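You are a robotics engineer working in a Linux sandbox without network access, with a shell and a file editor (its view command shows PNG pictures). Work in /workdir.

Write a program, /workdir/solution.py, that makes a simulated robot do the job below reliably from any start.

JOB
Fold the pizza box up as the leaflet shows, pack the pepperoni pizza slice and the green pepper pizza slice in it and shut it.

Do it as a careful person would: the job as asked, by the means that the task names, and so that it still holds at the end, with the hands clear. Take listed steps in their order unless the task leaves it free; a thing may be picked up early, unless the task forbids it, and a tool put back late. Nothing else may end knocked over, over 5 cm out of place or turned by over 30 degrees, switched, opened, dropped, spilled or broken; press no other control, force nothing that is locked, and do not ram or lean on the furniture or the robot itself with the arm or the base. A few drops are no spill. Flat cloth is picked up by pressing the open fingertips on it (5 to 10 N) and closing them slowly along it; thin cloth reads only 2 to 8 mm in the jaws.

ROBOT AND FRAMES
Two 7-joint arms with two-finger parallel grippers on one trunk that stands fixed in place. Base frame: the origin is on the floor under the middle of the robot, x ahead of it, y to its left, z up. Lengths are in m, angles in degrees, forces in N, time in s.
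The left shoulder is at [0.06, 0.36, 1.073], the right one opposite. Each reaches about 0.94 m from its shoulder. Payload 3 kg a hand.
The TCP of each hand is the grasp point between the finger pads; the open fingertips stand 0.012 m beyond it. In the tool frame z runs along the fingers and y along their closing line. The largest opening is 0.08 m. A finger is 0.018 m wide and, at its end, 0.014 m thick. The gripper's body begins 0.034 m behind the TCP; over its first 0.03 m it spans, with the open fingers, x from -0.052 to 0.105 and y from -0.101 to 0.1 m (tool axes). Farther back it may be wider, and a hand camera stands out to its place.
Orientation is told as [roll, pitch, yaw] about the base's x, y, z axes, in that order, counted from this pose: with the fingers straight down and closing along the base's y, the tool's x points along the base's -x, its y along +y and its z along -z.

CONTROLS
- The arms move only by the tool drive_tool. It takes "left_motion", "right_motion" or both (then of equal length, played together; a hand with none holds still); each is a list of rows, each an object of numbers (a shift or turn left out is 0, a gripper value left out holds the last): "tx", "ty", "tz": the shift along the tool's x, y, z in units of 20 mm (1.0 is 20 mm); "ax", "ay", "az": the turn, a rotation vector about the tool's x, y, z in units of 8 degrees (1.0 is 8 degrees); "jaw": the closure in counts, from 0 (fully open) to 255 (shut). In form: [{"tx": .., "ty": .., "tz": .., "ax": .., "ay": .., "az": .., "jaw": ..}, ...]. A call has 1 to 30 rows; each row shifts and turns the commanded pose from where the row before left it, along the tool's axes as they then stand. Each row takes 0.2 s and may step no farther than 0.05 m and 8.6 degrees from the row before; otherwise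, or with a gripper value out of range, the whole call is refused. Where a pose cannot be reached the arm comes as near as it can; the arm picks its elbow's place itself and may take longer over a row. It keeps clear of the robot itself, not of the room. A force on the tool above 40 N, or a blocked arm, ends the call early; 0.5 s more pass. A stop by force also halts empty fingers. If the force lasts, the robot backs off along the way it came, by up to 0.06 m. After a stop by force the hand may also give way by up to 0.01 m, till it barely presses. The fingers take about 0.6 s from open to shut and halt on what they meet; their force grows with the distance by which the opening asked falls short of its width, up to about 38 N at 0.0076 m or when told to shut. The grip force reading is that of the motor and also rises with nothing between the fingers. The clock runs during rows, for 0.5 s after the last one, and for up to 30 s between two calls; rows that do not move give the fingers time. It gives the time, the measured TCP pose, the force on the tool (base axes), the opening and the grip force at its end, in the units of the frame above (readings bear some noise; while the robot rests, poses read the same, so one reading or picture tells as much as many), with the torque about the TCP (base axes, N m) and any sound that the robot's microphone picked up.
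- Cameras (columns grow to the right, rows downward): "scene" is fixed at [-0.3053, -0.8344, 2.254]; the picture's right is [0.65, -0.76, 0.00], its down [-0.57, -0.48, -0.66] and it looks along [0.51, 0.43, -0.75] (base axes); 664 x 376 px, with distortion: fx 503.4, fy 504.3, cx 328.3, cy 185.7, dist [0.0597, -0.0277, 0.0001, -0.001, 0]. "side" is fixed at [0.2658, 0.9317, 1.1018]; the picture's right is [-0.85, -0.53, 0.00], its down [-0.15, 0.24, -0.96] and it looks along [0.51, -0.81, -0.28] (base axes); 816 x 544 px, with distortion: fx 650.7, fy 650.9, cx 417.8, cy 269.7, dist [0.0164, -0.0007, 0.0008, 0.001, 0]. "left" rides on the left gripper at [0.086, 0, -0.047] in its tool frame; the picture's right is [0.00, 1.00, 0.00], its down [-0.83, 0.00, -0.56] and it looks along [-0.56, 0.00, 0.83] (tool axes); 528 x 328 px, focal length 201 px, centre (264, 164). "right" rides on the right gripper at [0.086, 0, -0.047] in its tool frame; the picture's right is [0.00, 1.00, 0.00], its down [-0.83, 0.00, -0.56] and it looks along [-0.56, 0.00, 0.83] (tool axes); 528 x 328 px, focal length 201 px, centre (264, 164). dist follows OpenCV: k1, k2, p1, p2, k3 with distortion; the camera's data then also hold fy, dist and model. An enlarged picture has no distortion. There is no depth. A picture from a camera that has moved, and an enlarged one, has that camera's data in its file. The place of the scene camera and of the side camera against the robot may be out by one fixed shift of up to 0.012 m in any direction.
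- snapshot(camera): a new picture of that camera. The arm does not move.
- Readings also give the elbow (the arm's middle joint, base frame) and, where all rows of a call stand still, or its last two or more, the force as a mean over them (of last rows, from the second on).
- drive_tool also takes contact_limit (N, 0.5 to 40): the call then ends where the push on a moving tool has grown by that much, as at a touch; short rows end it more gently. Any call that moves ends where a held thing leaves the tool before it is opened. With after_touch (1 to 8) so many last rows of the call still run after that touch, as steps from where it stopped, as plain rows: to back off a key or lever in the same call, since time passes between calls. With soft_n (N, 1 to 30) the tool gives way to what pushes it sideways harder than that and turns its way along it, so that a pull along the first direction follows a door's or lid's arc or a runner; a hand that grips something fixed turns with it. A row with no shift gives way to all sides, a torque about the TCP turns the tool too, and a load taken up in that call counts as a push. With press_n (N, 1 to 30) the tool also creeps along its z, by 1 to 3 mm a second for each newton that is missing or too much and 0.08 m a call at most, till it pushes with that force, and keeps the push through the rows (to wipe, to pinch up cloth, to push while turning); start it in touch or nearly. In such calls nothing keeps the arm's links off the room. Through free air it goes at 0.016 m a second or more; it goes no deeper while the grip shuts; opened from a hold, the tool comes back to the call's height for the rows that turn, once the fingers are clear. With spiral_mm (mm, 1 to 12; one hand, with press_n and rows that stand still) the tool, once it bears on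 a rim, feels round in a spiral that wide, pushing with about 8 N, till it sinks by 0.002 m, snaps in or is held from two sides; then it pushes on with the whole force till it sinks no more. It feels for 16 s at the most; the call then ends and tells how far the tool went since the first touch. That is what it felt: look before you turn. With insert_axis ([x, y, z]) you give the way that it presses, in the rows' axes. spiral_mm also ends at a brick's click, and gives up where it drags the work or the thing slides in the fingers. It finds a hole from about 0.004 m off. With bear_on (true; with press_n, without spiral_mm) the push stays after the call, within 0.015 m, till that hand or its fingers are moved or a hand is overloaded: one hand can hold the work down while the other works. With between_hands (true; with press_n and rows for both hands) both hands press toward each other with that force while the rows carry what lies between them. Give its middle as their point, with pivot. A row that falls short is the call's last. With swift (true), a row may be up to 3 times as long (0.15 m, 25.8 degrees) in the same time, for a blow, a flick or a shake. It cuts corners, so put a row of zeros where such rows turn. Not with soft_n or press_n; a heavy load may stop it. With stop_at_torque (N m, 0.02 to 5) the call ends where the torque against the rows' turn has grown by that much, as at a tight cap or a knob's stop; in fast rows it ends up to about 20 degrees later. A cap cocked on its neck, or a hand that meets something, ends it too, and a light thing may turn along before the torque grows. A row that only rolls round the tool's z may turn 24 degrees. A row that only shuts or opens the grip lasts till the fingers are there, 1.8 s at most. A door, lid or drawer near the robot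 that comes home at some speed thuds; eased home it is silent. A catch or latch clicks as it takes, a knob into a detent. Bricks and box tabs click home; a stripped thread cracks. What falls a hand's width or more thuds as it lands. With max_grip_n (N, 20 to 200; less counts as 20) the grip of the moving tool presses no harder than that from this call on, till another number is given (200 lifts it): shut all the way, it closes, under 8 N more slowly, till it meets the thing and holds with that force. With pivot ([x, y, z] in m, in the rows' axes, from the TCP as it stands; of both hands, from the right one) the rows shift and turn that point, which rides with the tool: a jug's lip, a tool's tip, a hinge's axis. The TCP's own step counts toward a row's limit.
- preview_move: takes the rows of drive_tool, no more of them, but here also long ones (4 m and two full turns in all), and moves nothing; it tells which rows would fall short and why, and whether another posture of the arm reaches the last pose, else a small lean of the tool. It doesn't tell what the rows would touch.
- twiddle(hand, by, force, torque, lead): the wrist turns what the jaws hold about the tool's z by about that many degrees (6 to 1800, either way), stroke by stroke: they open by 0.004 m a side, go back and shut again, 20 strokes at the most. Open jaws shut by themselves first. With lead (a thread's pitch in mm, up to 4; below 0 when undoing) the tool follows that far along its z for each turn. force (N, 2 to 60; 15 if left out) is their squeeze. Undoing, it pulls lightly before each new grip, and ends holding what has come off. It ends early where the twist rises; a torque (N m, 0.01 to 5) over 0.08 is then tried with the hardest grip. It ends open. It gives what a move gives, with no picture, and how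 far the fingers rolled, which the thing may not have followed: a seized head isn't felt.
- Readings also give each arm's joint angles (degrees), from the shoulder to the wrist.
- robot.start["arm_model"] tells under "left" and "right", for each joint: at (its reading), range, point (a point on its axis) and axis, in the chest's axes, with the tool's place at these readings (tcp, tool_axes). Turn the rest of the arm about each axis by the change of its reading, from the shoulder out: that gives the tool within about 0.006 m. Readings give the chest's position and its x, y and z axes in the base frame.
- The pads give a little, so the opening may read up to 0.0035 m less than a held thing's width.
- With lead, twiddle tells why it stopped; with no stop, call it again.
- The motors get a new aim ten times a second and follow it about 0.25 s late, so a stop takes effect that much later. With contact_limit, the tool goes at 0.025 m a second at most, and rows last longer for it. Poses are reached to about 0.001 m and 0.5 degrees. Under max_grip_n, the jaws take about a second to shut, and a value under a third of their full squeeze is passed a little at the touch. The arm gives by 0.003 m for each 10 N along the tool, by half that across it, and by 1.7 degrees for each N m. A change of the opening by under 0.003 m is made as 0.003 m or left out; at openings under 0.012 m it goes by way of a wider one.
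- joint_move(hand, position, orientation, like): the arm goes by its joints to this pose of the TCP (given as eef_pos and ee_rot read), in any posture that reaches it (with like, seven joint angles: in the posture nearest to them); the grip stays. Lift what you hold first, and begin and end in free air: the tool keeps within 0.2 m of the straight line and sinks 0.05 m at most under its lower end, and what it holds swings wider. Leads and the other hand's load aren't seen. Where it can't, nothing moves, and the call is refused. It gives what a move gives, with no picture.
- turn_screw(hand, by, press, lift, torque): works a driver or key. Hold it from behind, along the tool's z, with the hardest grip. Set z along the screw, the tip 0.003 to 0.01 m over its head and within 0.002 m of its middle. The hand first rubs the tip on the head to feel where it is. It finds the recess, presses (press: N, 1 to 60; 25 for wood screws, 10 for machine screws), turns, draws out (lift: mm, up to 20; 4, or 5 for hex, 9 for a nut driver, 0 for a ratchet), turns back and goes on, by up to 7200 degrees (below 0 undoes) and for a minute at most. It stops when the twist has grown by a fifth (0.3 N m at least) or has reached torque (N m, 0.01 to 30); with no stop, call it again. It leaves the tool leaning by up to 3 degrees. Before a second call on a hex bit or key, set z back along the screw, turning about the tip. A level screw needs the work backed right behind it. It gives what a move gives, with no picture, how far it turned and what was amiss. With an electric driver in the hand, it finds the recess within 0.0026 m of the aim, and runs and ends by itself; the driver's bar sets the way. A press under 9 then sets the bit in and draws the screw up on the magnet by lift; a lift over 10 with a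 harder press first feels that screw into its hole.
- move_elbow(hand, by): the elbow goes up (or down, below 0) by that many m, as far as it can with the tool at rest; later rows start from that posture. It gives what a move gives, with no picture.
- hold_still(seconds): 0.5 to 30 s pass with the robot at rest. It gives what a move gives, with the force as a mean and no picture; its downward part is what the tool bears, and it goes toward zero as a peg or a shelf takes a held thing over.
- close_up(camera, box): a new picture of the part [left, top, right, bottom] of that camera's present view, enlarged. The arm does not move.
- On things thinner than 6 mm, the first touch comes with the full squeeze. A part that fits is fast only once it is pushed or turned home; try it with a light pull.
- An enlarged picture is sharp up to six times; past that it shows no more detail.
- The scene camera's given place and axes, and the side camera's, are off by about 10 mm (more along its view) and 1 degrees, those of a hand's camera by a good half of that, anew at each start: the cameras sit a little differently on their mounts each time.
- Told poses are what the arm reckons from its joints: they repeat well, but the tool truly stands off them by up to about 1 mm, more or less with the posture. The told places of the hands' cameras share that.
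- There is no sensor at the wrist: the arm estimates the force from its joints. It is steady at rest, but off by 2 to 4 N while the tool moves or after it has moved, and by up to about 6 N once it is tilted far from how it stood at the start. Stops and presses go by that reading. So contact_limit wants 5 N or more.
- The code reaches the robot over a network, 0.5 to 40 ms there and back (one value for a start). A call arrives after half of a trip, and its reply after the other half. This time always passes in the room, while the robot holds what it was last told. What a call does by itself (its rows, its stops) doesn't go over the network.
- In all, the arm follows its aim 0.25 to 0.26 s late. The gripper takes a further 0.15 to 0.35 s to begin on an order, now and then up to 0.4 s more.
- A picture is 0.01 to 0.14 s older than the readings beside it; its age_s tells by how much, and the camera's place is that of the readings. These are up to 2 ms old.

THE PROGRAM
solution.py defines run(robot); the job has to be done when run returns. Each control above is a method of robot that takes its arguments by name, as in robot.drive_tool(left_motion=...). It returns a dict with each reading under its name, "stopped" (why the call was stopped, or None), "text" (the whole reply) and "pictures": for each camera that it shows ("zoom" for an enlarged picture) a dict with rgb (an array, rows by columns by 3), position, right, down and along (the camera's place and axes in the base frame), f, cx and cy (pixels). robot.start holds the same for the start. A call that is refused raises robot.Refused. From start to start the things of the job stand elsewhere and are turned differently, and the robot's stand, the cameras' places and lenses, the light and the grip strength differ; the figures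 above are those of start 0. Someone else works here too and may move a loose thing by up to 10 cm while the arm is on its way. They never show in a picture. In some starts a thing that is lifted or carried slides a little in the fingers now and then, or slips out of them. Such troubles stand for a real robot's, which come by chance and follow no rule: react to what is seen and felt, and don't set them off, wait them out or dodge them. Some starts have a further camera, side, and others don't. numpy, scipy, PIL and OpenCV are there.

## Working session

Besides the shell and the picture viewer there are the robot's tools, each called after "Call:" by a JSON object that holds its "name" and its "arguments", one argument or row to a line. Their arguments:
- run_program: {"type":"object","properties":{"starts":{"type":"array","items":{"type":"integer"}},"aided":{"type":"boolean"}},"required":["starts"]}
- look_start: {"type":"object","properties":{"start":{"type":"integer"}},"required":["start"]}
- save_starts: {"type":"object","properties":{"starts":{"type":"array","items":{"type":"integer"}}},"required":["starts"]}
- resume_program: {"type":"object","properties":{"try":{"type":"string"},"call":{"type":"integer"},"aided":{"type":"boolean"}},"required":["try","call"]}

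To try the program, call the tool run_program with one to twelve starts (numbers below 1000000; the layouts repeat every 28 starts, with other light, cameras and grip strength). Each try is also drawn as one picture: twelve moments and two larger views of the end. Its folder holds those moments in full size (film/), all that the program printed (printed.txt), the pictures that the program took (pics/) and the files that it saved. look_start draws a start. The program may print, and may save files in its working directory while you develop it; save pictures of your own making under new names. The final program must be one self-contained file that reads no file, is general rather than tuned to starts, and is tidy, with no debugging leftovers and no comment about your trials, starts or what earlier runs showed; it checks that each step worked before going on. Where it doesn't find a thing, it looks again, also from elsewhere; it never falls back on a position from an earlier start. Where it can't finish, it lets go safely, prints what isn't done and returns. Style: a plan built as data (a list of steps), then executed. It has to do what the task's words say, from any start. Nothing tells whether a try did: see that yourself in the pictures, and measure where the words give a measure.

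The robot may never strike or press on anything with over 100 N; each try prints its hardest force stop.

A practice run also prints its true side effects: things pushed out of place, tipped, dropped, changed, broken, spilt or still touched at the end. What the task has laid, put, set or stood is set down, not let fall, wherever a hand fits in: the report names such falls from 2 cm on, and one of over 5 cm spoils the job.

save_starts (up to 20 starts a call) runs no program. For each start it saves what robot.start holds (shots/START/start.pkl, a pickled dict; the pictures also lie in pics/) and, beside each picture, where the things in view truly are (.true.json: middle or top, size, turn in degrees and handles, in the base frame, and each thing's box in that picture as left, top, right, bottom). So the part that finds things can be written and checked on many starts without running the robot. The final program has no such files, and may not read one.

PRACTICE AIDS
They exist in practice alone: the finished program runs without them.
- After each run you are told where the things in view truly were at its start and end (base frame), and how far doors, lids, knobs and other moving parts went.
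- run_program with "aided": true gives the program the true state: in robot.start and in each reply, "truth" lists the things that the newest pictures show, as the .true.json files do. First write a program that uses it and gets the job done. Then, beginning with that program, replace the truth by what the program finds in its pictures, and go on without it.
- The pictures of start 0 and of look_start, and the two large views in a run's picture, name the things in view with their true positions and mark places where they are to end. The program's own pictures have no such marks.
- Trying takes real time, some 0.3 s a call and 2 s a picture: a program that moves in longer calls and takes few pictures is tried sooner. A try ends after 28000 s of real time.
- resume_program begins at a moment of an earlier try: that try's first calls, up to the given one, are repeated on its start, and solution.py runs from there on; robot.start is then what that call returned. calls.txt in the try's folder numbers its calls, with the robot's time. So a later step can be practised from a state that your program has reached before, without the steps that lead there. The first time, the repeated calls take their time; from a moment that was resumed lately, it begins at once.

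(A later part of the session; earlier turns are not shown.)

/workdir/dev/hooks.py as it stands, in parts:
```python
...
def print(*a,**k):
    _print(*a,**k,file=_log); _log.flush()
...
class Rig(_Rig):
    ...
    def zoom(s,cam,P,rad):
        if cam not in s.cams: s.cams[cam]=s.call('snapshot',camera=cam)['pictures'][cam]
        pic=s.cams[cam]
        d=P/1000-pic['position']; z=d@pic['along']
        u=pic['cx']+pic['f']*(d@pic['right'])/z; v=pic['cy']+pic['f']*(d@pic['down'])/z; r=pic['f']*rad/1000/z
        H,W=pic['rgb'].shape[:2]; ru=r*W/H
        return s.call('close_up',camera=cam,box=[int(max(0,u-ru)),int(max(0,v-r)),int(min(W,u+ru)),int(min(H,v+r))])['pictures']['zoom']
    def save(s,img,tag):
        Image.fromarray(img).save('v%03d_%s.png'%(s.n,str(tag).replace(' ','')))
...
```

```bash
cd /workdir && cat src/h_pack.py src/i_plan.py dev/hooks.py dev/mk.sh dev/sum.sh dev/e37.py dev/e38.py; diff /tmp/src_bak2/g_lid.py src/g_lid.py | head -80; ls runs | tail -20
```

```text
PLACES = (45.0, -31.0)
OVER_WALL, SUNK = 63.0, 3.0


class Clasp:
    """The right hand's light hold on a slice, by its long sides. A slice is soft and sinks slowly in such a hold, so it is carried briskly."""

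    hand = "right"

    def __init__(self, yaw, along=0.0, lean=0.0, tilt=0.0):
        self.yaw, self.along, self.lean, self.tilt = yaw, along, lean, tilt
        self.name, self.rest = None, None

    def pose(self, where, up=0.0, gap=None):
        """The jaws across a slice, their lowest corner a little above what it lies on."""
        R = grip(self.yaw, (U, self.lean), (V, self.tilt))
        drop = (R @ (vec(0, 0, 12) - lowest(R, 66)))[2]
        return where.pose((0, self.along, drop + up + 2 - SLICE), R, gap=gap)

    def spare(self, cell, where):
        pose = self.pose(where)
        return cell.rig.arms[self.hand].spare(pose.p, pose.R[:, 2])

    def felt(self, cell):
        return cell.rig.squeeze(self.hand) > 0.45

    def take(self, cell, name, then):
        """Comes down over a slice and closes in small steps, till the jaws just bear on it."""
        rig, seen = cell.rig, cell.slices[name]
        cell.travel(self.hand, self.pose(seen, 70, 70), [self.pose(seen), self.pose(then)])
        where, score = spot_slice(cell, name, seen.origin, 20)
        if score < MATCH or np.linalg.norm((where.origin - seen.origin)[:2]) > 12 or abs(wrap(where.yaw - seen.yaw)) > 10:
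            raise Trouble("the %s slice has been moved" % name)
        rig.move(self.hand, self.pose(where, 25), step=20)
        rig.move(self.hand, self.pose(where, 4), step=6)
        rig.move(self.hand, rig.settle(self.hand, self.pose(where, 3))(self.pose(where)), step=2)
        cell.hold, self.name, self.rest = self, name, where
        for gap in (62, 58, 54.7, 51.3, 48):
            if gap > 50 or not self.felt(cell):
                rig.jaws(self.hand, gap, 4)
        note(cell, self.hand, "clasp")
        return where

    def draw(self, cell, goal):
        """Draws the slice along what it lies on."""
        cell.rig.move(self.hand, self.pose(self.rest, 2), self.pose(goal, 2), step=10)
        self.rest = goal

    def carry(self, cell, goal):
        """Takes the slice up, over the box's walls and down to a little above a goal, in one move."""
        aim = cell.rig.aim[self.hand]
        off, up, over = aim.shifted(8 * Z), *(self.pose(each, TABLE + OVER_WALL + SLICE - each.origin[2]) for each in (self.rest, goal))
        path = aim.towards(off, 4, 8) + off.towards(up, 18, 8) + up.towards(over, 35, 8) + [over] + over.towards(self.pose(goal, 18), 16, 8)
        cell.rig.play({self.hand: path})
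        self.rest = goal
        note(cell, self.hand, "carried")

    def set_down(self, cell):
        """Lowers the slice to where it may rest. Empty jaws stay above it, as it may have slipped out and lie there."""
        rig, low, cell.hold = cell.rig, self.pose(self.rest, SUNK), None
        cell.slices[self.name] = self.rest
        height = rig.aim[self.hand].p[2] - low.p[2]
        if height > 20:
            rig.move(self.hand, low.shifted(height * Z), low.shifted(15 * Z), step=25)
        if height > 0 and self.felt(cell):
            rig.move(self.hand, low, step=5)

    def release(self, cell):
        self.set_down(cell)
        note(cell, self.hand, "down")
        cell.rig.jaws(self.hand, 60, 4)
        cell.rig.shift(self.hand, 65 * Z, step=20)


def spot_slice(cell, name, around, radius):
    """A slice near a point in a new picture, and how well it matches. It lies on the board, on the table or in the box."""
    shot = cell.view(cell.shoot(Clasp.hand))
    found, score = max((find_slice(shot, name, vec(*around[:2], TABLE + level + SLICE), radius) for level in (BOARD, 0)), key=lambda each: each[1])
    if np.abs(cell.box.local(found.origin)[:2]).max() < 90:
        found, score = find_slice(shot, name, vec(*found.origin[:2], TABLE + CARD + SLICE), 12)
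    print("SLICE", name, found.origin, found.yaw, "%.2f" % score, slicerr(cell, name, found))
    return found, score


def sight_slice(cell, name):
    """Looks at a slice from nearby. If it is not there, looks round there, along the way to the box and in the box, from several sides."""
    hand, last = Clasp.hand, cell.slices[name].origin

    def look(spot, height, radius, swing=0):
        yaw = np.degrees(np.arctan2(*(spot - cell.rig.arms[hand].points[1])[1::-1]))
        cell.travel(hand, cell.within(hand, Pose((*spot[:2], TABLE + height), grip(yaw + swing), 80)))
        found, score = spot_slice(cell, name, spot, radius)
        return found if score > MATCH else None

    searches = [(last, 260, 200), ((last + cell.box.origin) / 2, 290, 400, 35), (cell.box.origin, 240, 200), (last, 300, 450, -35)]
    found = look(last, 155, 60)
    while found is None and searches:
        rough = look(*searches.pop(0))
        found = rough and look(rough.origin, 155, 40)
    if found is None:
        raise Trouble("the %s slice is not to be seen" % name)
    cell.slices[name] = found
    return found


def fetch_slice(cell, name):
    """Takes a far slice by its near end with a leaning hand, and draws it along the board to where the hand can stand over it."""
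    where, shoulder = cell.slices[name], cell.rig.arms[Clasp.hand].points[1]
    near = np.sign(where.local(shoulder)[1])
    clasps = [Clasp(90 * near, along * near, -lean * near, tilt) for along in (25, 45) for lean in range(10, 36, 5) for tilt in (-6, 0, 6)]
    clasp = min(clasps, key=lambda each: lack(each.spare(cell, where), 25, 5) + abs(each.lean) / 20 + abs(each.tilt) / 3 + abs(each.along) / 50)
    vacated = next(iter(cell.packed.values()), where).origin
    toward = (shoulder - where.origin) * (1, 1, 0)
    for share in np.linspace(0, 1, 11):
        goal = Frame(where.origin + share * (vacated - where.origin) * (1, 1, 0) + 22 * toward / np.linalg.norm(toward), where.yaw)
        if Clasp(90).spare(cell, goal) > 30:
            break
    print("FETCH", clasp.__dict__, clasp.spare(cell, where), goal.origin, Clasp(90).spare(cell, goal))
    clasp.take(cell, name, goal)
    clasp.draw(cell, goal)
    clasp.release(cell)


def slice_place(box, v, yaw=90):
    """Where a slice is to lie in the box, turned so that a clasp's jaws close along the box."""
    return Frame(box.point(0, v, CARD + SLICE + 0.7), box.yaw - yaw)


def pack_strokes(cell):
    return [(Clasp.hand, [Clasp(90).pose(slice_place(LOCAL, v))]) for v in PLACES[len(cell.packed):]]


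def pack_slice(cell):
    """Lays the nearer of the slices that are left into the box, and sees that it lies there."""
    hand, v = Clasp.hand, PLACES[len(cell.packed)]
    name = max((each for each in SLICES if each not in cell.packed), key=lambda each: Clasp(90).spare(cell, cell.slices[each]))
    cell.aside(other(hand))
    for _ in range(3):
        where = sight_slice(cell, name)
        if Clasp(90).spare(cell, where) > 5:
            break
        fetch_slice(cell, name)
    clasp = Clasp(min((-90, 90), key=lambda yaw: abs(wrap(where.yaw + yaw - 40))))
    goal = slice_place(cell.box, v, clasp.yaw)
    where = clasp.take(cell, name, goal)
    clasp.carry(cell, goal)
    clasp.release(cell)
    cell.rig.move(hand, clasp.pose(slice_place(cell.box, 10, clasp.yaw), 135, 80), step=20)
    cell.look(hand)
    found, score = spot_slice(cell, name, cell.box.origin, 70)
    cell.slices[name] = found if score > MATCH else where
    off = np.abs([*cell.box.local(found.origin)[:2] - (0, v), wrap(2 * (found.yaw - goal.yaw)) / 2])
    print("PLACED", off)
    if score < MATCH or (off > (24, 18, 14)).any():
        raise Trouble("the %s slice does not lie in its place in the box" % name)
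    cell.packed[name] = where
    if len(cell.packed) == len(SLICES):
        cell.room.low = BOARD


# A step: what it does, the test of its being done, the hands' strokes on the box and a place of the box that suits them,
# and the shapes in which a failed attempt may leave the box.
Step = namedtuple("Step", "words action done strokes handy shapes", defaults=(None, None, ()))
GOES = 8
ACROSS, ASLANT, FACING = (630, 100, 2), (620, 150, 20), (640, 100, 85)


def sides_up(count):
    return lambda cell: sum(cell.angle(SIDES[s] + " side") >= UPRIGHT - 8 * (cell.angle(*ears(1)) > 60) for s in SIDES) >= count


def folded(least, *names):
    return lambda cell: cell.angle(*names) >= least


def ears_step(words, e):
    return Step(words, partial(fold_ears, e=e), lambda cell: min(map(cell.angle, ears(e))) > 60, partial(ear_strokes, e=e), ACROSS, ear_shapes(e))


def rim_step(name, pinch, handy):
    return Step("bend the lid's " + name, partial(bend_rim, name=name, pinch=pinch), folded(35, name),
                partial(rim_strokes, name=name, pinch=pinch), handy, [{name: angle} for angle in (0, 30, 60)])


SIDE_SHAPES = [{SIDES[s] + " side": angle} for s in SIDES for angle in (15, 40, 80)]
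PLAN = [
    Step("find the box and the slices", lambda cell: cell.survey(), lambda cell: cell.room is not None),
    Step("gauge the left camera", lambda cell: cell.calibrate("left"), lambda cell: "left" in cell.calibrated),
    Step("fold up one side", fold_side, sides_up(1), shapes=SIDE_SHAPES),
    Step("fold up the other side", fold_side, sides_up(2), side_strokes, ACROSS, SIDE_SHAPES),
    Step("gauge the right camera", lambda cell: cell.calibrate("right"), lambda cell: "right" in cell.calibrated),
    ears_step("fold in the back ears", 1),
    ears_step("fold in the front ears", -1),
    Step("roll the front wall over the ears and lock it", roll_front, folded(85, "inner wall"), front_strokes, ACROSS),
    Step("raise the back wall and the lid", raise_lid, folded(24, *LID), lid_strokes, ASLANT, [swung(angle) for angle in (0, 20, 40)]),
    rim_step("flap", NEAR_PINCH, ASLANT),
    rim_step("right wing", NEAR_PINCH, FACING),
    rim_step("left wing", FAR_PINCH, FACING),
    Step("pack one slice", pack_slice, lambda cell: len(cell.packed) > 0, pack_strokes, FACING),
    Step("pack the other slice", pack_slice, lambda cell: len(cell.packed) > 1, pack_strokes, FACING),
    Step("swing the lid over with its wings inside", tuck_wings, folded(135, *LID), tuck_strokes, FACING, LID_SHAPES),
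    Step("shut the lid with its flap inside", shut_lid, folded(173, *LID), shapes=LID_SHAPES),
]


def retreat(cell):
    """Backs both hands away from the work; one that holds something goes last, and sets it down first."""
    rig = cell.rig

    def set_down(hand):
        if cell.hold and cell.hold.hand == hand:
            cell.hold.set_down(cell)

    def let_go(hand):
        if rig.aim[hand].p[2] < TABLE + 280:
            now, gap = rig.pose(hand), rig.gap(hand)
            rig.move(hand, now.back(2), step=3)
            rig.play({hand: [now.back(2 + k, min(gap + 25, 80) if gap > 0.8 else 0) for k in range(1, 6)]})
            rig.move(hand, now.back(50), step=10)

    def rise(hand):
        rig.shift(hand, Z * max(0, TABLE + 300 - rig.aim[hand].p[2]), step=25)

    for hand in sorted(HANDS, key=lambda each: cell.hold is not None and cell.hold.hand == each):
        for action in (set_down, let_go, rise, cell.park):
            try:
                rig.patience = PATIENCE
                action(hand)
            except (Trouble, rig.robot.Refused) as trouble:
                print("While backing off: %s." % trouble)


def execute(cell, plan):
    """Does the first step that is not done, till none is left or one has taken too many goes. Gives the steps left."""
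    goes, failed = Counter(), None
    while True:
        left = [step for step in plan if step is failed or not step.done(cell)]
        if not left or goes[left[0].words] >= GOES:
            return left
        step, cell.rig.patience = left[0], PATIENCE
        goes[step.words] += 1
        begin(cell, step)
        try:
            if failed:
                cell.relocate(failed.shapes)
                failed = None
                continue
            if step.strokes and cell.angle(*LID) < 70:
                arrange(cell, step.strokes(cell), [each.strokes(cell) for each in left[1:] if each.handy == step.handy], step.handy)
            step.action(cell)
        except (Trouble, cell.rig.robot.Refused) as trouble:
            print("Could not %s: %s." % (step.words, trouble))
            failed = failed or (step if cell.room else None)
            retreat(cell)


def run(robot):
    cell = Cell(robot)
    left = execute(cell, PLAN)
    retreat(cell)
    print("Not done: %s." % "; ".join(step.words for step in left) if left else "The box is folded, packed and shut.")

# ---------------- dev only ----------------
import pickle, sys, time
from PIL import Image
_log=open('log.txt','w'); _print=print
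def print(*a,**k):
    _print(*a,**k,file=_log); _log.flush()
np.set_printoptions(suppress=True,linewidth=220,precision=1)
def _seg(a,b,n=8): return a+(b-a)*np.linspace(0,1,n)[:,None]
HB=[((-9,9),(-54,54),(-5,12)),((-24,24),(-101,101),(-60,-34)),((-31,31),(-103,103),(-108,-60)),((-53,-28),(-18,18),(-80,-43)),((75,108),(-17,17),(-81,-48))]
def _boxpts(bx,d=12):
    g=[np.linspace(a,b,max(2,int((b-a)/d)+1)) for a,b in bx]
    return np.stack(np.meshgrid(*g),-1).reshape(-1,3)
HP=np.vstack([_boxpts(b) for b in HB[1:]])
def spheres(arm,q):
    P,A,p,R=arm.forward(np.array(q,float)); z=R[:,2]
    S=[np.c_[_seg(P[0],P[2]),[65]*8],np.c_[_seg(P[2],P[3],3),[68]*3],np.c_[_seg(P[3],P[4],10),[58]*10],np.c_[_seg(P[4],p-210*z,3),[55]*3],np.c_[_seg(p-250*z,p-150*z,4),[52,52,48,44]]]
    b=-arm.outward*A[5]; f=(P[3]-P[4])/np.linalg.norm(P[3]-P[4])
    S.append(np.array([[*(P[4]+75*b),55],[*(P[4]+85*b+50*f),40],[*(P[4]+80*b+100*f),35],[*(P[4]+55*b+160*f),40]]))
    return np.vstack(S),p,R
def boxdist(pts,p,R,gap):
    L=(pts-p)@R; out=[]
    for i,b in enumerate(HB):
        b=np.array(b,float)
        if i==0: b[1]=(-gap/2-24,gap/2+24); b[2]=(-34,12)
        d=np.maximum(b[:,0]-L,L-b[:,1]); out.append(np.linalg.norm(np.maximum(d,0),axis=1)+np.minimum(d.max(1),0))
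    return np.min(out,0)
def clearance(rig):
    S={h:spheres(rig.arms[h],rig.read[h+'_joint angles']) for h in HANDS}
    a,b=S['left'][0],S['right'][0]
    arm=(np.linalg.norm(a[:,None,:3]-b[None,:,:3],axis=2)-a[:,3:]-b[:,3]).min()
    hand=1e9
    for h,o in(('left','right'),('right','left')):
        s,p,R=S[h]; s2,p2,R2=S[o]
        hand=min(hand,(boxdist(s2[:,:3],p,R,rig.gap(h))-s2[:,3]).min(),boxdist(HP@R2.T+p2,p,R,rig.gap(h)).min())
    return round(arm),round(hand)
def tableclear(arm,q,edge=430):
    S=spheres(arm,q)[0]; return round(float((np.hypot(np.maximum(S[:,2]-740,0),np.maximum(edge-S[:,0],0))-S[:,3]).min()))
def handclear(P,g):
    out=1e9
    for h,o in(('left','right'),('right','left')):
        z=P[o].R[:,2]; p=P[o].p
        out=min(out,boxdist(HP@P[o].R.T+p,P[h].p,P[h].R,g[h]).min(),(boxdist(_seg(p-250*z,p-150*z,4),P[h].p,P[h].R,g[h])-[52,52,48,44]).min())
    return out
HIDE=[]; TIMES=Counter()
import base64,zlib,os
_Rig=Rig
SHORT=lambda k:k.replace('left ','L').replace('right ','R').replace('front ','f').replace('back ','b').replace('lid w','w').replace('lid f','f').replace(' ','')
class Rig(_Rig):
    def __init__(s,robot):
        s.T={}; s.k=0; s.cams={}; s.n=N0; s.robot=robot; s.aided='truth' in robot.start or AIDED
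        st=dict(robot.start)
        s.eat(st)
        if 'left_eef_pos' not in st or 'chest position' not in st: st.update(robot.hold_still(seconds=0.5)); s.n+=1
        st.setdefault('arm_model',ARM_MODEL)
        class P: pass
        p=P(); p.start=st
        _Rig.__init__(s,p); s.robot=robot
    def eat(s,r):
        for t in r.get('truth',[]) or []: s.T[t['name'].replace('pizza box ','')]=t; t['n']=s.n
    def call(s,name,**a):
        t=time.time()
        try: r=_Rig.call(s,name,**a); TIMES[name]+=time.time()-t; TIMES['n'+name]+=1
        except s.robot.Refused as e:
            s.n+=1; print('REFUSED',s.n,name,str(e)[:200]); raise
        s.n+=1; s.eat(r)
        if r.get('stopped'): print('STOP',s.n,name,r['stopped'][:160])
        for l in r['text'].split('\n'):
            if 'out of reach' in l: print('SHORT',s.n,l[:160])
            if 'sound' in l or 'heard' in l: print('SOUND',s.n,l[:100])
        if name in('drive_tool','joint_move'):
            c=clearance(s)
            c=(*c,*[tableclear(s.arms[h],s.read[h+'_joint angles']) for h in HANDS])
            if min(c)<6: print('CLEAR',s.n,c)
        return r
    def play(s,paths,**o):
        n=max(map(len,paths.values())); g={h:s.gap(h) for h in HANDS}; worst=1e9
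        for i in range(n):
            P={h:(paths[h][min(i,len(paths[h])-1)] if h in paths else s.aim[h]) for h in HANDS}
            for h in HANDS: g[h]=g[h] if P[h].gap is None else P[h].gap
            if np.linalg.norm(P['left'].p-P['right'].p)<330: worst=min(worst,handclear(P,g))
        if worst<6: print('HANDS near',s.n,round(worst))
        return _Rig.play(s,paths,**o)
    def zoom(s,cam,P,rad):
        if cam not in s.cams: s.cams[cam]=s.call('snapshot',camera=cam)['pictures'][cam]
        pic=s.cams[cam]
        d=P/1000-pic['position']; z=d@pic['along']
        u=pic['cx']+pic['f']*(d@pic['right'])/z; v=pic['cy']+pic['f']*(d@pic['down'])/z; r=pic['f']*rad/1000/z
        H,W=pic['rgb'].shape[:2]; ru=r*W/H
        return s.call('close_up',camera=cam,box=[int(max(0,u-ru)),int(max(0,v-r)),int(min(W,u+ru)),int(min(H,v+r))])['pictures']['zoom']
    def save(s,img,tag):
        Image.fromarray(img).save('v%03d_%s.png'%(s.n,str(tag).replace(' ','')))
    def true(s):
        M={'pizza box':(0,0),'right side':(91.5,0),'left side':(-91.5,0),'front wall':(0,-96.5),'back wall':(0,96.5)}
        ks=[k for k in M if k in s.T and s.T[k]['n']==s.n]
        if len(ks)<2: return None
        A=np.array([M[k] for k in ks]);Q=1000*np.array([s.T[k].get('pivot',s.T[k]['centre'])[:2] for k in ks]);a=A-A.mean(0);q=Q-Q.mean(0)
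        th=np.degrees(np.arctan2((a[:,0]*q[:,1]-a[:,1]*q[:,0]).sum(),(a*q).sum()))
        return Frame((*(Q.mean(0)-turn(Z,th)[:2,:2]@A.mean(0)),740),th)
    def angles(s):
        return ' '.join('%s=%d'%(SHORT(k),round(t['now'])) for k,t in sorted(s.T.items()) if "now" in t and t['n']==s.n and abs(t["now"])>1.5 and not any(x in k for x in HIDE))
def boxerr(cell):
    T=cell.rig.true()
    return '' if T is None else 'err %s'%np.r_[T.local(cell.box.origin)[:2],wrap(cell.box.yaw-T.yaw)]
def slicerr(cell,name,f):
    t=cell.rig.T.get(name+' pizza slice')
    if not t or t['n']!=cell.rig.n: return ''
    T=Frame(1000*np.array(t['centre']),t['yaw']); return 'err %s'%np.r_[T.local(f.origin),wrap(f.yaw-T.yaw)]
VERBOSE=0; PEEK=None
def note(cell,h,tag,extra=''):
    r=cell.rig; B=cell.box; p=r.pose(h); t=''
    if not VERBOSE: return
    if PEEK and r.aided:
        r.save(r.zoom(PEEK[0],B.point(*PEEK[1]),PEEK[2])['rgb'],tag); t=boxerr(cell)+' '+r.angles()
    print(' ',r.n,tag,h[0],np.ravel(extra) if len(extra) else B.local(p.p+12*p.R[:,2]),'e',(p.p-r.aim[h].p)@B.axes,'F',(r.force(h)@B.axes).round(),'w %.1f %.0f'%(r.gap(h),r.read[h+'_grip_force']),t)
_Cell=Cell
class Cell(_Cell):
    def __init__(s,robot):
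        _Cell.__init__(s,robot)
        if STATE:
            d=pickle.loads(zlib.decompress(base64.b64decode(STATE)))
            F=lambda x: Frame(*x)
            s.mounts,s.calibrated,s.folds=d['mounts'],d['calibrated'],d['folds']; s.box=F(d['box']); s.slices={k:F(v) for k,v in d['slices'].items()}
            s.room=Room.__new__(Room); s.room.edge=d['edge']; s.room.maps=[m.astype(np.float32) for m in d['maps']]
            s.rig.aim={h:Pose(*d['aim'][h]) for h in HANDS}; s.__dict__.update(d['more']); s.packed={k:F(v) for k,v in d.get('packed',{}).items()}
            if len(s.packed)==2: s.room.low=BOARD
    def dump(s,tag=''):
        F=lambda f:(f.origin,f.axes)
        if s.room is None: return
        d=dict(mounts=s.mounts,calibrated=s.calibrated,folds=s.folds,box=F(s.box),slices={k:F(v) for k,v in s.slices.items()},edge=s.room.edge,maps=[np.clip(m,-300,300).astype(np.int16) for m in s.room.maps],aim={h:(a.p,a.R,a.gap) for h,a in s.rig.aim.items()},more={k:v for k,v in s.__dict__.items() if k in('done',)},packed={k:F(v) for k,v in s.packed.items()})
        open('state%03d.b64'%s.rig.n,'wb').write(base64.b64encode(zlib.compress(pickle.dumps(d))))
        print('STATE',s.rig.n,tag)
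    def shoot(s,hand):
        shot=_Cell.shoot(s,hand)
        if s.box is not None:
            T=s.rig.true()
            pickle.dump(dict(hand=hand,pic=dict(rgb=shot.rgb.astype(np.uint8),f=shot.f,cx=shot.centre[0]+.5,cy=shot.centre[1]+.5,position=shot.origin/1000,right=shot.axes[:,0],down=shot.axes[:,1],along=shot.axes[:,2]),tcp=shot.tcp,mount=s.mounts[hand],box=(s.box.origin,s.box.axes),folds=dict(s.folds),true=T and (T.origin,T.axes),T=dict(s.rig.T),n=s.rig.n),open('shot%03d.pkl'%s.rig.n,'wb'))
        return shot
    def calibrate(s,hand):
        _Cell.calibrate(s,hand); print('CAL',s.rig.n,hand,s.mounts[hand],boxerr(s))
    def look(s,hand,*a,**k):
        B=s.box
        try: _Cell.look(s,hand,*a,**k)
        except Trouble:
            print('LOST',s.rig.n,hand,sum(s.fits.values()),s.rig.angles()); raise
        d=np.linalg.norm(s.box.origin-B.origin)+2*abs(wrap(s.box.yaw-B.yaw))
        print('LOOK',s.rig.n,hand[0],np.r_[s.box.origin[:2],s.box.yaw].round(),'moved %.1f'%d,boxerr(s),sum(s.fits.values()),' '.join('%s=%d'%(SHORT(k),round(v)) for k,v in sorted(s.folds.items()) if abs(v)>1.5 and not any(x in k for x in HIDE)),'|',s.rig.angles())
STOP_AT=None
class Enough(Exception): pass
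def begin(cell,step):
    cell.dump(step.words)
    if STOP_AT and STOP_AT in step.words: raise Enough()
    if cell.angle('inner wall')>85: HIDE[:]=['ear','front wall','inner','top','side']
_run=run
def run(robot):
    t=time.time()
    try: _run(robot); print('TIMES',round(time.time()-t),round(time.process_time()),{k:round(v) for k,v in TIMES.items()})
    except Enough: print('ENOUGH')
    except Exception:
        import traceback; print('CRASH',traceback.format_exc())
#!/bin/bash
# mk.sh driver.py [statefile]
cd /workdir; { cat src/[a-y]_*.py dev/armmodel.txt
if [ -n "$2" ]; then echo "STATE='$(cat $2)'; N0=$((10#$(basename $2 .b64 | tr -d a-z))); AIDED=True"; else echo "STATE=None; N0=0; AIDED=False"; fi
cat dev/hooks.py $1; } > solution.py; python3 -m py_compile solution.py
#!/bin/bash
# sum.sh N : brief log of the last N runs
cd /workdir; for d in $(ls -d runs/* | tail -$1); do echo "== $d"; python3 - $d <<'P'
import sys,re
worst=0;st=''
for l in open(sys.argv[1]+'/log.txt'):
    l=l.rstrip()
    if l.startswith('STATE'): st=l; continue
    if l.startswith('MERIT'):
        m=[int(x) for x in re.findall(r'-?\d+',l)]
        if max(m[1:])<=m[0]+8: continue
    if l.startswith('LOOK'):
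        e=re.search(r'err \[(.*?)\]',l); mv=float(re.search(r'moved ([\d.]+)',l).group(1)); g,w=map(int,re.search(r'\[ *(\d+) +(\d+)\] ',l[l.index('moved'):]).groups())
        e=[abs(float(x)) for x in e.group(1).split()] if e else [0,0,0]
        if max(e[:2])<3.5 and e[2]<1 and mv<10 and w<0.1*g: continue
    if l.startswith('SLICE'):
        continue
    if l.startswith('SOUND') and 'click' in l: continue
    if st: print(st[6:]); st=''
    print('   ',l[:170])
P
done
VERBOSE=1; PEEK=('scene',(0,90,70),190)
_tuck=tuck_wings
def tuck_wings(cell, end=152.0):
    rig, signs = cell.rig, {"left": 1, "right": -1}
    cell.inspect("left", UNSURE_LID)
    start = cell.angle(*LID) - 8
    def at(hand, angle):
        return cradle(cell.box, signs[hand], angle, cell.folds[SIDES[signs[hand]] + " wing"])
    for hand in HANDS:
        cell.travel(hand, at(hand, start).back(40), [at(hand, 90), at(hand, end)], 30)
    rig.play({hand: rig.line(hand, [at(hand, start)], 12) for hand in HANDS})
    for stop in (50,65,80,90,100,112,122,130,140):
        if stop > start:
            rig.play({hand: [at(hand, angle) for angle in np.arange(stop, start, -2.5)[::-1]] for hand in HANDS})
            start = stop
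            note(cell,'left',stop)
    raise Enough()
PLAN[-2]=PLAN[-2]._replace(action=tuck_wings)
VERBOSE=1; PEEK=('scene',(0,100,80),210)
4,6c4,5
< LID = ("back wall", "lid")
< RAISED = {"back wall": 34.0, "lid": 4.0}
< UNSURE_LID = {"back wall": 12.0, "lid": 4.0}
---
> RAISED = {"back wall": 41.0, "lid": 7.0}
> UNSURE_LID = {"back wall": 6.0, "lid": 8.0}
16,17c15,27
< def lid_poses(cell):
<     return [(NEAR_PINCH.hand, NEAR_PINCH.pose(LOCAL)), ("left", lid_edge(LOCAL, 9, 40)), ("left", lid_edge(LOCAL, 94))]
---
> def lid_back(box, angle, radius, lean):
>     """The fingertips on the lid's outer face, at an angle and a distance from the back wall's crease."""
>     at = (0, 96.5 + radius * cos(angle) + 1.5 * sin(angle), 1.5 + radius * sin(angle) - 1.5 * cos(angle))
>     return box.pose(at, grip(-90, (U, -lean)), (-9, 0, 12), 50)
> 
> 
> # The fingertips slide down the lid as they push it upright, so that the back wall's crease takes the whole bend.
> LID_SWING = 66.0
> LID_PUSH = [(LID_SWING, 250, 20), (69, 248, 63), (71, 150, 62), (80, 115, 54), (90, 100, 44), (94, 75, 39), (97, 60, 38)]
> 
> 
> def lid_strokes(cell):
>     return [NEAR_PINCH.stroke(), ("left", [lid_edge(LOCAL, 9, 40), *(lid_back(LOCAL, *key) for key in LID_PUSH)])]
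21c31
<     """Tips the tray so that the other hand gets under the lid, which then swings the back wall up and lets it spring back."""
---
>     """Tips the tray so that the other hand gets under the lid, which then swings the back wall upright and lets it spring back."""
26c36,37
<     cell.travel(hand, lid_edge(box, start, 40).shifted(60 * Z), [lid_edge(box, 94)])
---
>     push = [lid_back(box, *key) for key in [LID_PUSH[0], *between(LID_PUSH, (3, 20, 7))]]
>     cell.travel(hand, lid_edge(box, start, 40).shifted(60 * Z), push[::4])
32,33c43,45
<     rig.move(hand, *(lid_edge(box, angle) for angle in np.arange(start + 1, 96, 3)))
<     rig.wait(8)
---
>     rig.move(hand, *(lid_edge(box, angle) for angle in np.arange(start + 1, LID_SWING, 3)))
>     note(cell, hand, "edge")
>     rig.move(hand, *push)
35c47,49
<     rig.move(hand, *(lid_edge(box, angle) for angle in range(90, 34, -5)), lid_edge(box, 40, 40).shifted(40 * Z))
---
>     rig.wait(10)
>     note(cell, hand, "held")
>     rig.move(hand, *push[::-1], *(lid_edge(box, angle) for angle in np.arange(LID_SWING, 34, -5)), lid_edge(box, 40, 40).shifted(40 * Z))
52,54c66,69
< def rim_poses(cell, name, pinch):
<     poses = [rim_pose(LOCAL, cell.folds, name, angle).back(off) for angle, off in ((0, 60), (50, 0), (60, 60), (110, 0))]
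<     return [(pinch.hand, pinch.pose(LOCAL))] + [(other(pinch.hand), pose) for pose in poses]
---
> def rim_strokes(cell, name, pinch):
>     over = RIM_GRIPS[name][2]
>     poses = [rim_pose(LOCAL, cell.folds, name, share * over).back(off) for share, off in ((0, 60), (0.58, 60), (0.58, 0), (1, 0))]
>     return [pinch.stroke(), (other(pinch.hand), poses)]
84c99
<     cell.look(pinch.hand, {**UNSURE_LID, name: 15.0}, [{name: start}])
---
>     cell.look(pinch.hand, UNSURE_LID, [{name: start}])
92a108,114
> def lid_shape(angle, wings, flap=65.5):
>     return {**swung(angle), "left wing": wings, "right wing": wings, "flap": flap}
> 
> 
> LID_SHAPES = [*(lid_shape(angle, 58.0) for angle in (45, 70, 95)), *(lid_shape(angle, 88.0) for angle in (125, 150, 170)), lid_shape(180, 88.0, 90.0)]
> 
> 
103,105c125,127
< def tuck_poses(cell):
<     poses = [(hand, cradle(LOCAL, s, angle, 58).back(off)) for hand, s in zip(HANDS, (1, -1)) for angle, off in ((30, 40), (90, 0), (152, 15))]
<     return poses + [("right", block_pose(LOCAL, 35)), ("left", astride(LOCAL, 62, 80, 22, 20))]
---
> def tuck_strokes(cell):
>     strokes = [(hand, [cradle(LOCAL, s, angle, 58).back(off) for angle, off in ((30, 40), (90, 0), (152, 15))]) for hand, s in zip(HANDS, (1, -1))]
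>     return strokes + [("right", [block_pose(LOCAL, 35)]), ("left", [astride(LOCAL, 62, 80, 22, 20), astride(LOCAL, 88, 60, 0, 0)])]
130c152
<     cell.inspect("left", {"back wall": 5.0, "lid": 12.0, "flap": 8.0}, [swung(100), swung(125)])
---
>     cell.inspect("left", {"back wall": 3.0, "lid": 12.0}, LID_SHAPES[:4])
167c189
071_start0
071_start16
071_start21
071_start3
072_start1
072_start16
072_start2
072_start21
072_start6
073_start1
073_start12
073_start2
073_start24
073_start6
074_start12
074_start6
075_start1
076_start1
077_start1
078_start1
```

View /workdir/start0/pics/000_scene.png

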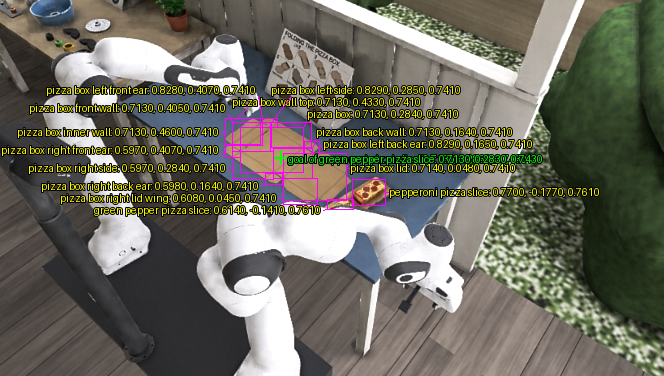

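```bash
cd /workdir && ls dev; for r in 075_start1 076_start1 077_start1 078_start1; do echo == $r; cut -c1-200 runs/$r/log.txt | head -50; done
```

```text
a.png
an11.py
an12.py
armmodel.txt
b.png
e1.py
e10.py
e11.py
e12.py
e13.py
e14.py
e15.py
e16.py
e17.py
e18.py
e19.py
e2.py
e20.py
e21.py
e22.py
e23.py
e24.py
e25.py
e3.py
e30.py
e31.py
e32.py
e33.py
e34.py
e35.py
e36.py
e37.py
e38.py
e4.py
e5.py
e6.py
e7.py
e8.py
e9.py
fitc.py
full.py
hooks.py
last.sh
lay.py
layouts.py
lib0.py
lib1.py
mk.sh
offl.py
ops.py
ops2.py
p1.py
p2.py
p3.py
rect.py
shots.py
sum.sh
summ.py
t2.py
t3.py
t_ik.py
tile.py
v1.py
v10.py
v2.py
v3.py
v4.py
v5.py
v6.py
v7.py
v8.py
v9.py
vs.py
w1.py
== 075_start1
STATE 369 pack one slice
SLICE pepperoni [ 618.  -292.1  766. ] -115.50000000000001 0.80 err [ 0.1  0.   5.  -0.5]
SLICE pepperoni [ 617.5 -290.8  766. ] -114.00000000000001 0.74 err [-0.9 -1.   5.   1. ]
  387 clasp r [-398.4  -57.1   14.5] e [ 0.1 -0.3  0.3] F [1. 1. 0.] w 51.9 2 
  388 carried r [ 0.3 47.  23.8] e [ 0.2 -0.   0.1] F [ 2.  2. -2.] w 51.9 1 
  389 down r [-0.1 47.3  8.5] e [-0.2  0.3 -0.2] F [ 2.  2. -0.] w 51.9 1 
LOOK 393 r [632. 113.  81.] moved 4.5 err [ 2.  -3.3  0.3] [120  11] bwall=28 flap=66 Lwing=58 lid=6 Rwing=59 | bwall=28 Lwing=58 lid=13
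SLICE pepperoni [580.9 120.6 757. ] -9.000000000000034 0.81 err [-2.5  2.2  5.   1. ]
PLACED [0.7 4.2 0.6]
STATE 394 pack the other slice
SLICE green pepper [ 758.7 -366.   766. ] -120.00000000000001 0.73 err [-0.7 -0.8  5.  -0. ]
SLICE green pepper [ 759.1 -367.3  766. ] -120.00000000000001 0.71 err [ 0.3  0.2  5.  -0. ]
  410 clasp r [-453.5 -204.    14.6] e [-0.4 -0.2  1. ] F [ 1. -0.  1.] w 52.3 3 
  411 carried r [  0.4 -31.6  23.8] e [ 0.4 -0.6  0.1] F [ 1. -0.  0.] w 52.3 4 
  412 down r [  0.4 -30.8   9.1] e [0.3 0.2 0.4] F [ 2.  1. -1.] w 52.6 3 
LOOK 416 r [634. 112.  81.] moved 2.7 err [ 0.8 -4.3  0.4] [118  10] bwall=26 flap=66 Lwing=58 lid=6 Rwing=59 | bwall=28 lid=13 Rwing=57
SLICE green pepper [661.9 108.6 757. ] -9.000000000000034 0.81 err [-2.6  2.2  5.   1. ]
PLACED [1.6 2.8 0.4]
STATE 417 swing the lid over with its wings inside
LOOK 421 l [635. 109.  80.] moved 3.6 err [-1.5 -6.2  0.1] [180  18] bwall=30 flap=66 Lwing=58 lid=4 Rwing=59 | bwall=28 lid=13 flap=66 Rwing=57
  427 80 l [105.2 124.8 171.3] e [-0.3  0.7 -0.1] F [-1.  2. -1.] w 0.0 16 
  427 80 r [-106.3  124.7  170.8] e [-0.6  0.4 -0.5] F [ 3. -1. -0.] w 0.0 16 
  428 112 l [ 92.3  36.8 159.4] e [ 1.9  0.  -0.1] F [ 2.  2. -0.] w 0.0 17 
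  428 112 r [-93.   36.4 159.8] e [-2.6 -0.5  0.2] F [ 0. -3.  4.] w 0.0 17 
  429 130 l [ 92.7   4.4 136.3] e [2.3 0.1 1. ] F [-0.  1.  3.] w 0.0 17 
  429 130 r [-92.4   4.8 136.2] e [-2.   0.5  0.9] F [-0.  0.  5.] w 0.0 17 
  430 140 l [ 92.2  -8.7 119.2] e [1.7 0.4 1.3] F [-1.  1.  2.] w 0.0 16 
  430 140 r [-92.1  -8.5 118.2] e [-1.7  0.6  0.2] F [ 1. -2.  2.] w 0.0 16 
  431 146 l [ 89.9 -15.2 106.5] e [-0.5  0.5 -0. ] F [-3.  0.  1.] w 0.0 16 
  431 146 r [-91.3 -14.8 106. ] e [-0.9  0.9 -0.5] F [ 3. -1.  1.] w 0.0 17 
  432 152.0 l [ 90.9 -20.4  94.2] e [ 0.5  0.5 -0.3] F [-4.  2. -0.] w 0.0 16 
  432 152.0 r [-91.5 -20.6  94.6] e [-1.   0.4  0.1] F [ 4. -3.  0.] w 0.0 16 
MERIT [-177 -161 -297]
MERIT [-218 -269 -274]
LOST 440 left [ 46 132] bwall=20 Lwing=58 lid=21 flap=66 Rwing=57
Could not swing the lid over with its wings inside: the box is not where it was.
STATE 443 shut the lid with its flap inside
LOST 445 left [ 47 109] bwall=20 Lwing=58 lid=21 flap=66 Rwing=57
Could not shut the lid with its flap inside: the box is not where it was.
STATE 451 shut the lid with its flap inside
MERIT [-296 -129 -138 -140 -159 -321 -175  -45 -170]
MERIT [-289 -149 -172 -220 -238 -291 -348 -203 -142]
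LOST 453 left [ 80 111] bwall=20 Lwing=58 lid=21 flap=66 Rwing=57
MERIT [-263 -129 -135 -139 -161 -327 -177  -48 -173]
MERIT [-212 -254 -257 -252 -268 -281 -381 -202 -314]
LOST 459 left [ 38 120] bwall=20 Lwing=58 lid=21 flap=66 Rwing=57
MERIT [-330 -129 -143 -146 -180 -316 -171  -41 -176]
MERIT [-262 -234 -236 -262 -267 -306 -336 -199 -147]
LOST 465 left [ 81 114] bwall=20 Lwing=58 lid=21 flap=66 Rwing=57
MERIT [-349 -126 -144 -145 -178 -318 -148  -42 -174]
== 076_start1
STATE 417 swing the lid over with its wings inside
LOOK 421 l [635. 109.  81.] moved 2.8 err [-1.3 -5.8  0.3] [181  18] bwall=30 flap=66 Lwing=58 lid=5 Rwing=59 | bwall=28 Lwing=58 lid=13 flap=66 Rwing=57
  429 50 l [105.7 203.1 137.4] e [ 0.3 -0.1  0. ] F [-1.  2. -2.] w 0.0 16 err [-0.7 -6.1  0. ] bwall=37 Lwing=58 lid=18 flap=66 Rwing=57
  431 65 l [106.1 166.5 158.6] e [ 0.7  0.6 -0.9] F [-1.  2. -0.] w 0.0 16 err [-0.6 -7.1  0. ] bwall=48 Lwing=58 lid=22 flap=66 Rwing=58
  433 80 l [106.  124.4 170.2] e [ 0.6  0.3 -1.1] F [-2.  2. -3.] w 0.0 17 err [-0.3 -6.  -0.1] bwall=60 Lwing=58 lid=26 flap=66 Rwing=59
  435 90 l [101.6  93.4 172.6] e [ 1.5  0.3 -0.8] F [ 1.  2. -0.] w 0.0 16 err [-0.1 10.5 -0.4] bwall=64 Lwing=69 lid=26 flap=66 Rwing=69
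  437 100 l [ 97.4  64.3 169.4] e [ 1.7 -0.2 -0.3] F [0. 2. 0.] w 0.0 17 err [-0.4 14.5 -0.3] bwall=68 Lwing=77 lid=32 flap=66 Rwing=79
  439 112 l [ 92.7  37.2 159.8] e [2.3 0.3 0.3] F [2. 2. 0.] w 0.0 16 err [-0.6 15.3 -0.5] bwall=70 Lwing=87 lid=42 flap=66 Rwing=89
  441 122 l [ 92.7  17.3 147. ] e [ 2.3 -0.  -0.3] F [2. 2. 2.] w 0.0 16 err [-0.5 15.2 -0.1] bwall=70 Lwing=88 lid=51 flap=66 Rwing=90
  443 130 l [ 92.8   3.9 135.4] e [ 2.3 -0.4  0.1] F [2. 0. 0.] w 0.0 16 err [-0.3 14.8 -0.5] bwall=72 Lwing=87 lid=58 flap=66 Rwing=90
  445 140 l [ 91.5  -9.  118.7] e [1.1 0.1 0.7] F [-0.  0.  2.] w 0.0 17 err [-0.2 15.7 -0.4] Lwing=91 lid=58 flap=66 Rwing=92
ENOUGH
== 077_start1
STATE 243 raise the back wall and the lid
SLIDE [638.5  93.5  -2.6] -> [632.3 112.4   5. ] [626.2 131.2  12.5] [620. 150.  20.] left -1 -90
LOOK 248 l [641.  92.  -3.] moved 3.3 err [-0.2 -0.7  0.1] [150   0]  | 
LOOK 259 l [620. 151.  20.] moved 1.6 err [0.5 0.7 0. ] [148   0]  | 
LOOK 264 r [618. 152.  20.] moved 3.1 err [-1.5  2.   0.3] [163   0]  | 
  275 edge l [  0.  218.3 221.1] e [ 0.  -0.4  0.9] F [ 1.  2. -1.] w 49.9 0 err [-1.4  2.2  0.4] bwall=34 lid=35 flap=3
  277 up l [-0.3 91.7 95.4] e [-0.2  0.1  0.6] F [-1.  2.  0.] w 49.9 0 err [-1.4  2.2  0.4] bwall=79 lid=32
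  279 held l [-0.1 90.9 96. ] e [-0.  -0.8  1.2] F [-1.  2.  0.] w 49.9 0 err [-1.4  2.2  0.4] bwall=82 lid=27
MERIT [143 106]
LOOK 285 r [617. 151.  21.] moved 1.2 err [-1.8  1.4  0.3] [145   1] bwall=41 lid=6 | lid=15
STATE 285 bend the lid's flap
ENOUGH
== 078_start1
STATE 243 raise the back wall and the lid
SLIDE [638.5  93.5  -2.6] -> [632.3 112.4   5. ] [626.2 131.2  12.5] [620. 150.  20.] left -1 -90
LOOK 248 l [641.  92.  -3.] moved 3.1 err [-0.3 -0.7  0.2] [150   0]  | 
LOOK 259 l [620. 150.  20.] moved 1.1 err [ 0.5 -0.1 -0.3] [153   0]  | 
LOOK 264 r [618. 151.  20.] moved 3.4 err [-1.1  2.   0.1] [168   0]  | 
  275 edge l [ -0.  217.9 221.2] e [-0.  -0.8  1. ] F [-0.  1. -1.] w 49.9 1 err [-1.5  2.8  0.5] bwall=29 lid=41 flap=2
  277 up l [-0.5 97.8 56.5] e [-0.4  0.   0.7] F [-1.  1.  1.] w 49.9 0 err [-1.8  2.3  0.3] bwall=13 lid=123
  279 held l [-0.5 97.7 56.6] e [-0.5 -0.1  0.8] F [-1.  1.  1.] w 49.9 0 err [-2.   1.9  0.4] bwall=14 lid=123
MERIT [106  96]
LOOK 285 r [617. 152.  21.] moved 2.0 err [-1.4  2.4  0.2] [126  10] bwall=53 lid=8 | bwall=11 lid=70
STATE 285 bend the lid's flap
LOOK 289 r [617. 152.  21.] moved 0.5 err [-1.8  2.5  0.3] [124  11] bwall=54 lid=8 | bwall=11 lid=70
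  298 pinch l [  5.1 222.  219.7] e [ 0.1  0.  -0.5] F [-1. -1. -0.] w 0.0 16 err [-0.9  2.1  0.3] bwall=11 lid=69
Could not bend the lid's flap: the jaws missed the flap.
STATE 312 bend the lid's flap
MERIT [106 106 106 106]
MERIT [107 107 107 107]
LOST 314 left [153  23] bwall=11 lid=69
MERIT [112 112 112 112]
LOOK 320 l [620. 149.  20.] moved 6.0 err [ 1.5 -0.4 -0. ] [154  21] bwall=55 lid=10 | bwall=11 lid=69
STATE 320 bend the lid's flap
LOOK 324 r [615. 151.  21.] moved 5.4 err [-2.   2.4  0.4] [128  14] bwall=55 lid=10 | bwall=11 lid=69
  333 pinch l [  4.7 210.4 226. ] e [-0.3  0.1 -0.3] F [ 0.  1. -2.] w 0.0 15 err [-0.7  1.8  0.1] bwall=11 lid=68
Could not bend the lid's flap: the jaws missed the flap.
STATE 346 bend the lid's flap
MERIT [116 116 116 116]
LOOK 348 l [617. 150.  21.] moved 2.4 err [ 1.6  0.1 -0.3] [154  19] bwall=56 lid=11 | bwall=11 lid=68
STATE 348 bend the lid's flap
LOOK 352 r [614. 151.  21.] moved 4.8 err [-1.5  2.5  0.1] [130  12] bwall=55 lid=11 | bwall=11 lid=68
  361 pinch l [  4.6 208.  227.6] e [-0.5  0.5  0.1] F [-1. -1. -0.] w 0.0 16 err [-0.6  2.  -0. ] bwall=10 lid=68
Could not bend the lid's flap: the jaws missed the flap.
STATE 374 bend the lid's flap
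MERIT [117 117 117 117]
LOOK 376 l [615. 148.  21.] moved 3.6 err [ 1.6 -0.  -0. ] [157  20] bwall=55 lid=12 | bwall=10 lid=68
STATE 376 bend the lid's flap
LOOK 380 r [612. 149.  22.] moved 4.8 err [-1.6  2.3  0.4] [131  10] bwall=54 lid=12 | bwall=10 lid=68
  388 pinch l [  4.4 207.  227.6] e [-0.6  0.4 -0.2] F [-0.  0.  0.] w 0.0 16 err [-0.9  1.4 -0.1] bwall=10 lid=68
Could not bend the lid's flap: the jaws missed the flap.
STATE 401 bend the lid's flap
MERIT [120 120 120 120]
LOOK 403 l [615. 147.  22.] moved 3.5 err [ 2.2 -0.7 -0. ] [156  18] bwall=54 lid=13 | bwall=10 lid=68
Not done: bend the lid's flap; bend the lid's right wing; bend the lid's left wing; pack one slice; pack the other slice; swing the lid over with its wings inside; shut the lid with its flap inside.
TIMES 267 35 {'joint_move': 73, 'njoint_move': 32, 'drive_tool': 139, 'ndrive_tool': 107, 'snapshot': 7, 'nsnapshot': 16, 'close_up': 4, 'nclose_up': 7, 'hold_still': 9, 'nhold_still': 1}
```

```bash
cd /workdir && ls pics | head; ls runs | head -12; ls runs/001*/ runs/001*/pics runs/002*/ 2>/dev/null | head -60
```

```text
003_start1
004_start1
005_start1
006_start1
007_start1
008_start1
009_start1
010_start1
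011_start1
012_start1
013_start1
014_start1
```

```bash
cd /workdir && ls runs/003_start1 runs/003_start1/pics; ls runs/004_start1 runs/004_start1/pics; find . -iname "*leaf*" | head; find /tmp -maxdepth 1 -iname "*.png" | head
```

```text
runs/003_start1:
calls.txt
film
film.png
pics
printed.txt
solution.py

runs/003_start1/pics:
000_left.json
000_left.png
000_right.json
000_right.png
000_scene.json
000_scene.png
000_side.json
000_side.png
001_zoom.json
001_zoom.png
002_zoom.json
002_zoom.png
003_zoom.json
003_zoom.png
runs/004_start1:
calls.txt
film
film.png
pics
printed.txt
solution.py

runs/004_start1/pics:
000_left.json
000_left.png
000_right.json
000_right.png
000_scene.json
000_scene.png
000_side.json
000_side.png
003_left.json
003_left.png
004_zoom.json
004_zoom.png
006_left.json
006_left.png
007_zoom.json
007_zoom.png
010_left.json
010_left.png
011_zoom.json
011_zoom.png
013_side.json
013_side.png
015_zoom.json
015_zoom.png
017_zoom.json
017_zoom.png
020_zoom.json
020_zoom.png
```

View /workdir/runs/003_start1/pics/001_zoom.png

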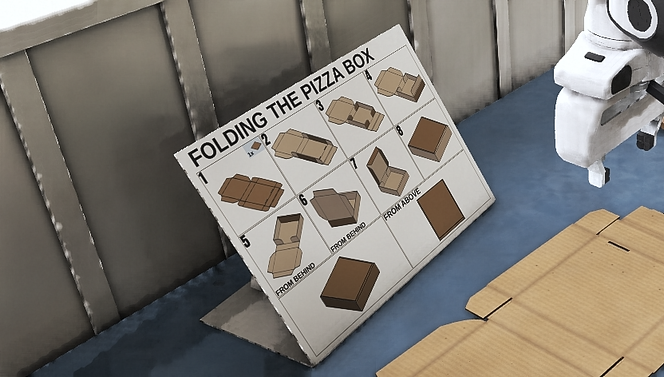

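```bash
cd /workdir && python3 -c "
from PIL import Image
import glob
fs=sorted(glob.glob('runs/004_start1/pics/*zoom.png'))
ims=[Image.open(f) for f in fs]
print([(f,i.size) for f,i in zip(fs,ims)])
W=max(i.size[0] for i in ims);H=max(i.size[1] for i in ims)
o=Image.new('RGB',(2*W,3*H))
for k,i in enumerate(ims[:6]): o.paste(i,((k%2)*W,(k//2)*H))
o.save('dev/a.png')
"
```

```text
[('runs/004_start1/pics/004_zoom.png', (528, 328)), ('runs/004_start1/pics/007_zoom.png', (528, 328)), ('runs/004_start1/pics/011_zoom.png', (528, 328)), ('runs/004_start1/pics/015_zoom.png', (816, 542)), ('runs/004_start1/pics/017_zoom.png', (816, 542)), ('runs/004_start1/pics/020_zoom.png', (816, 542))]
```

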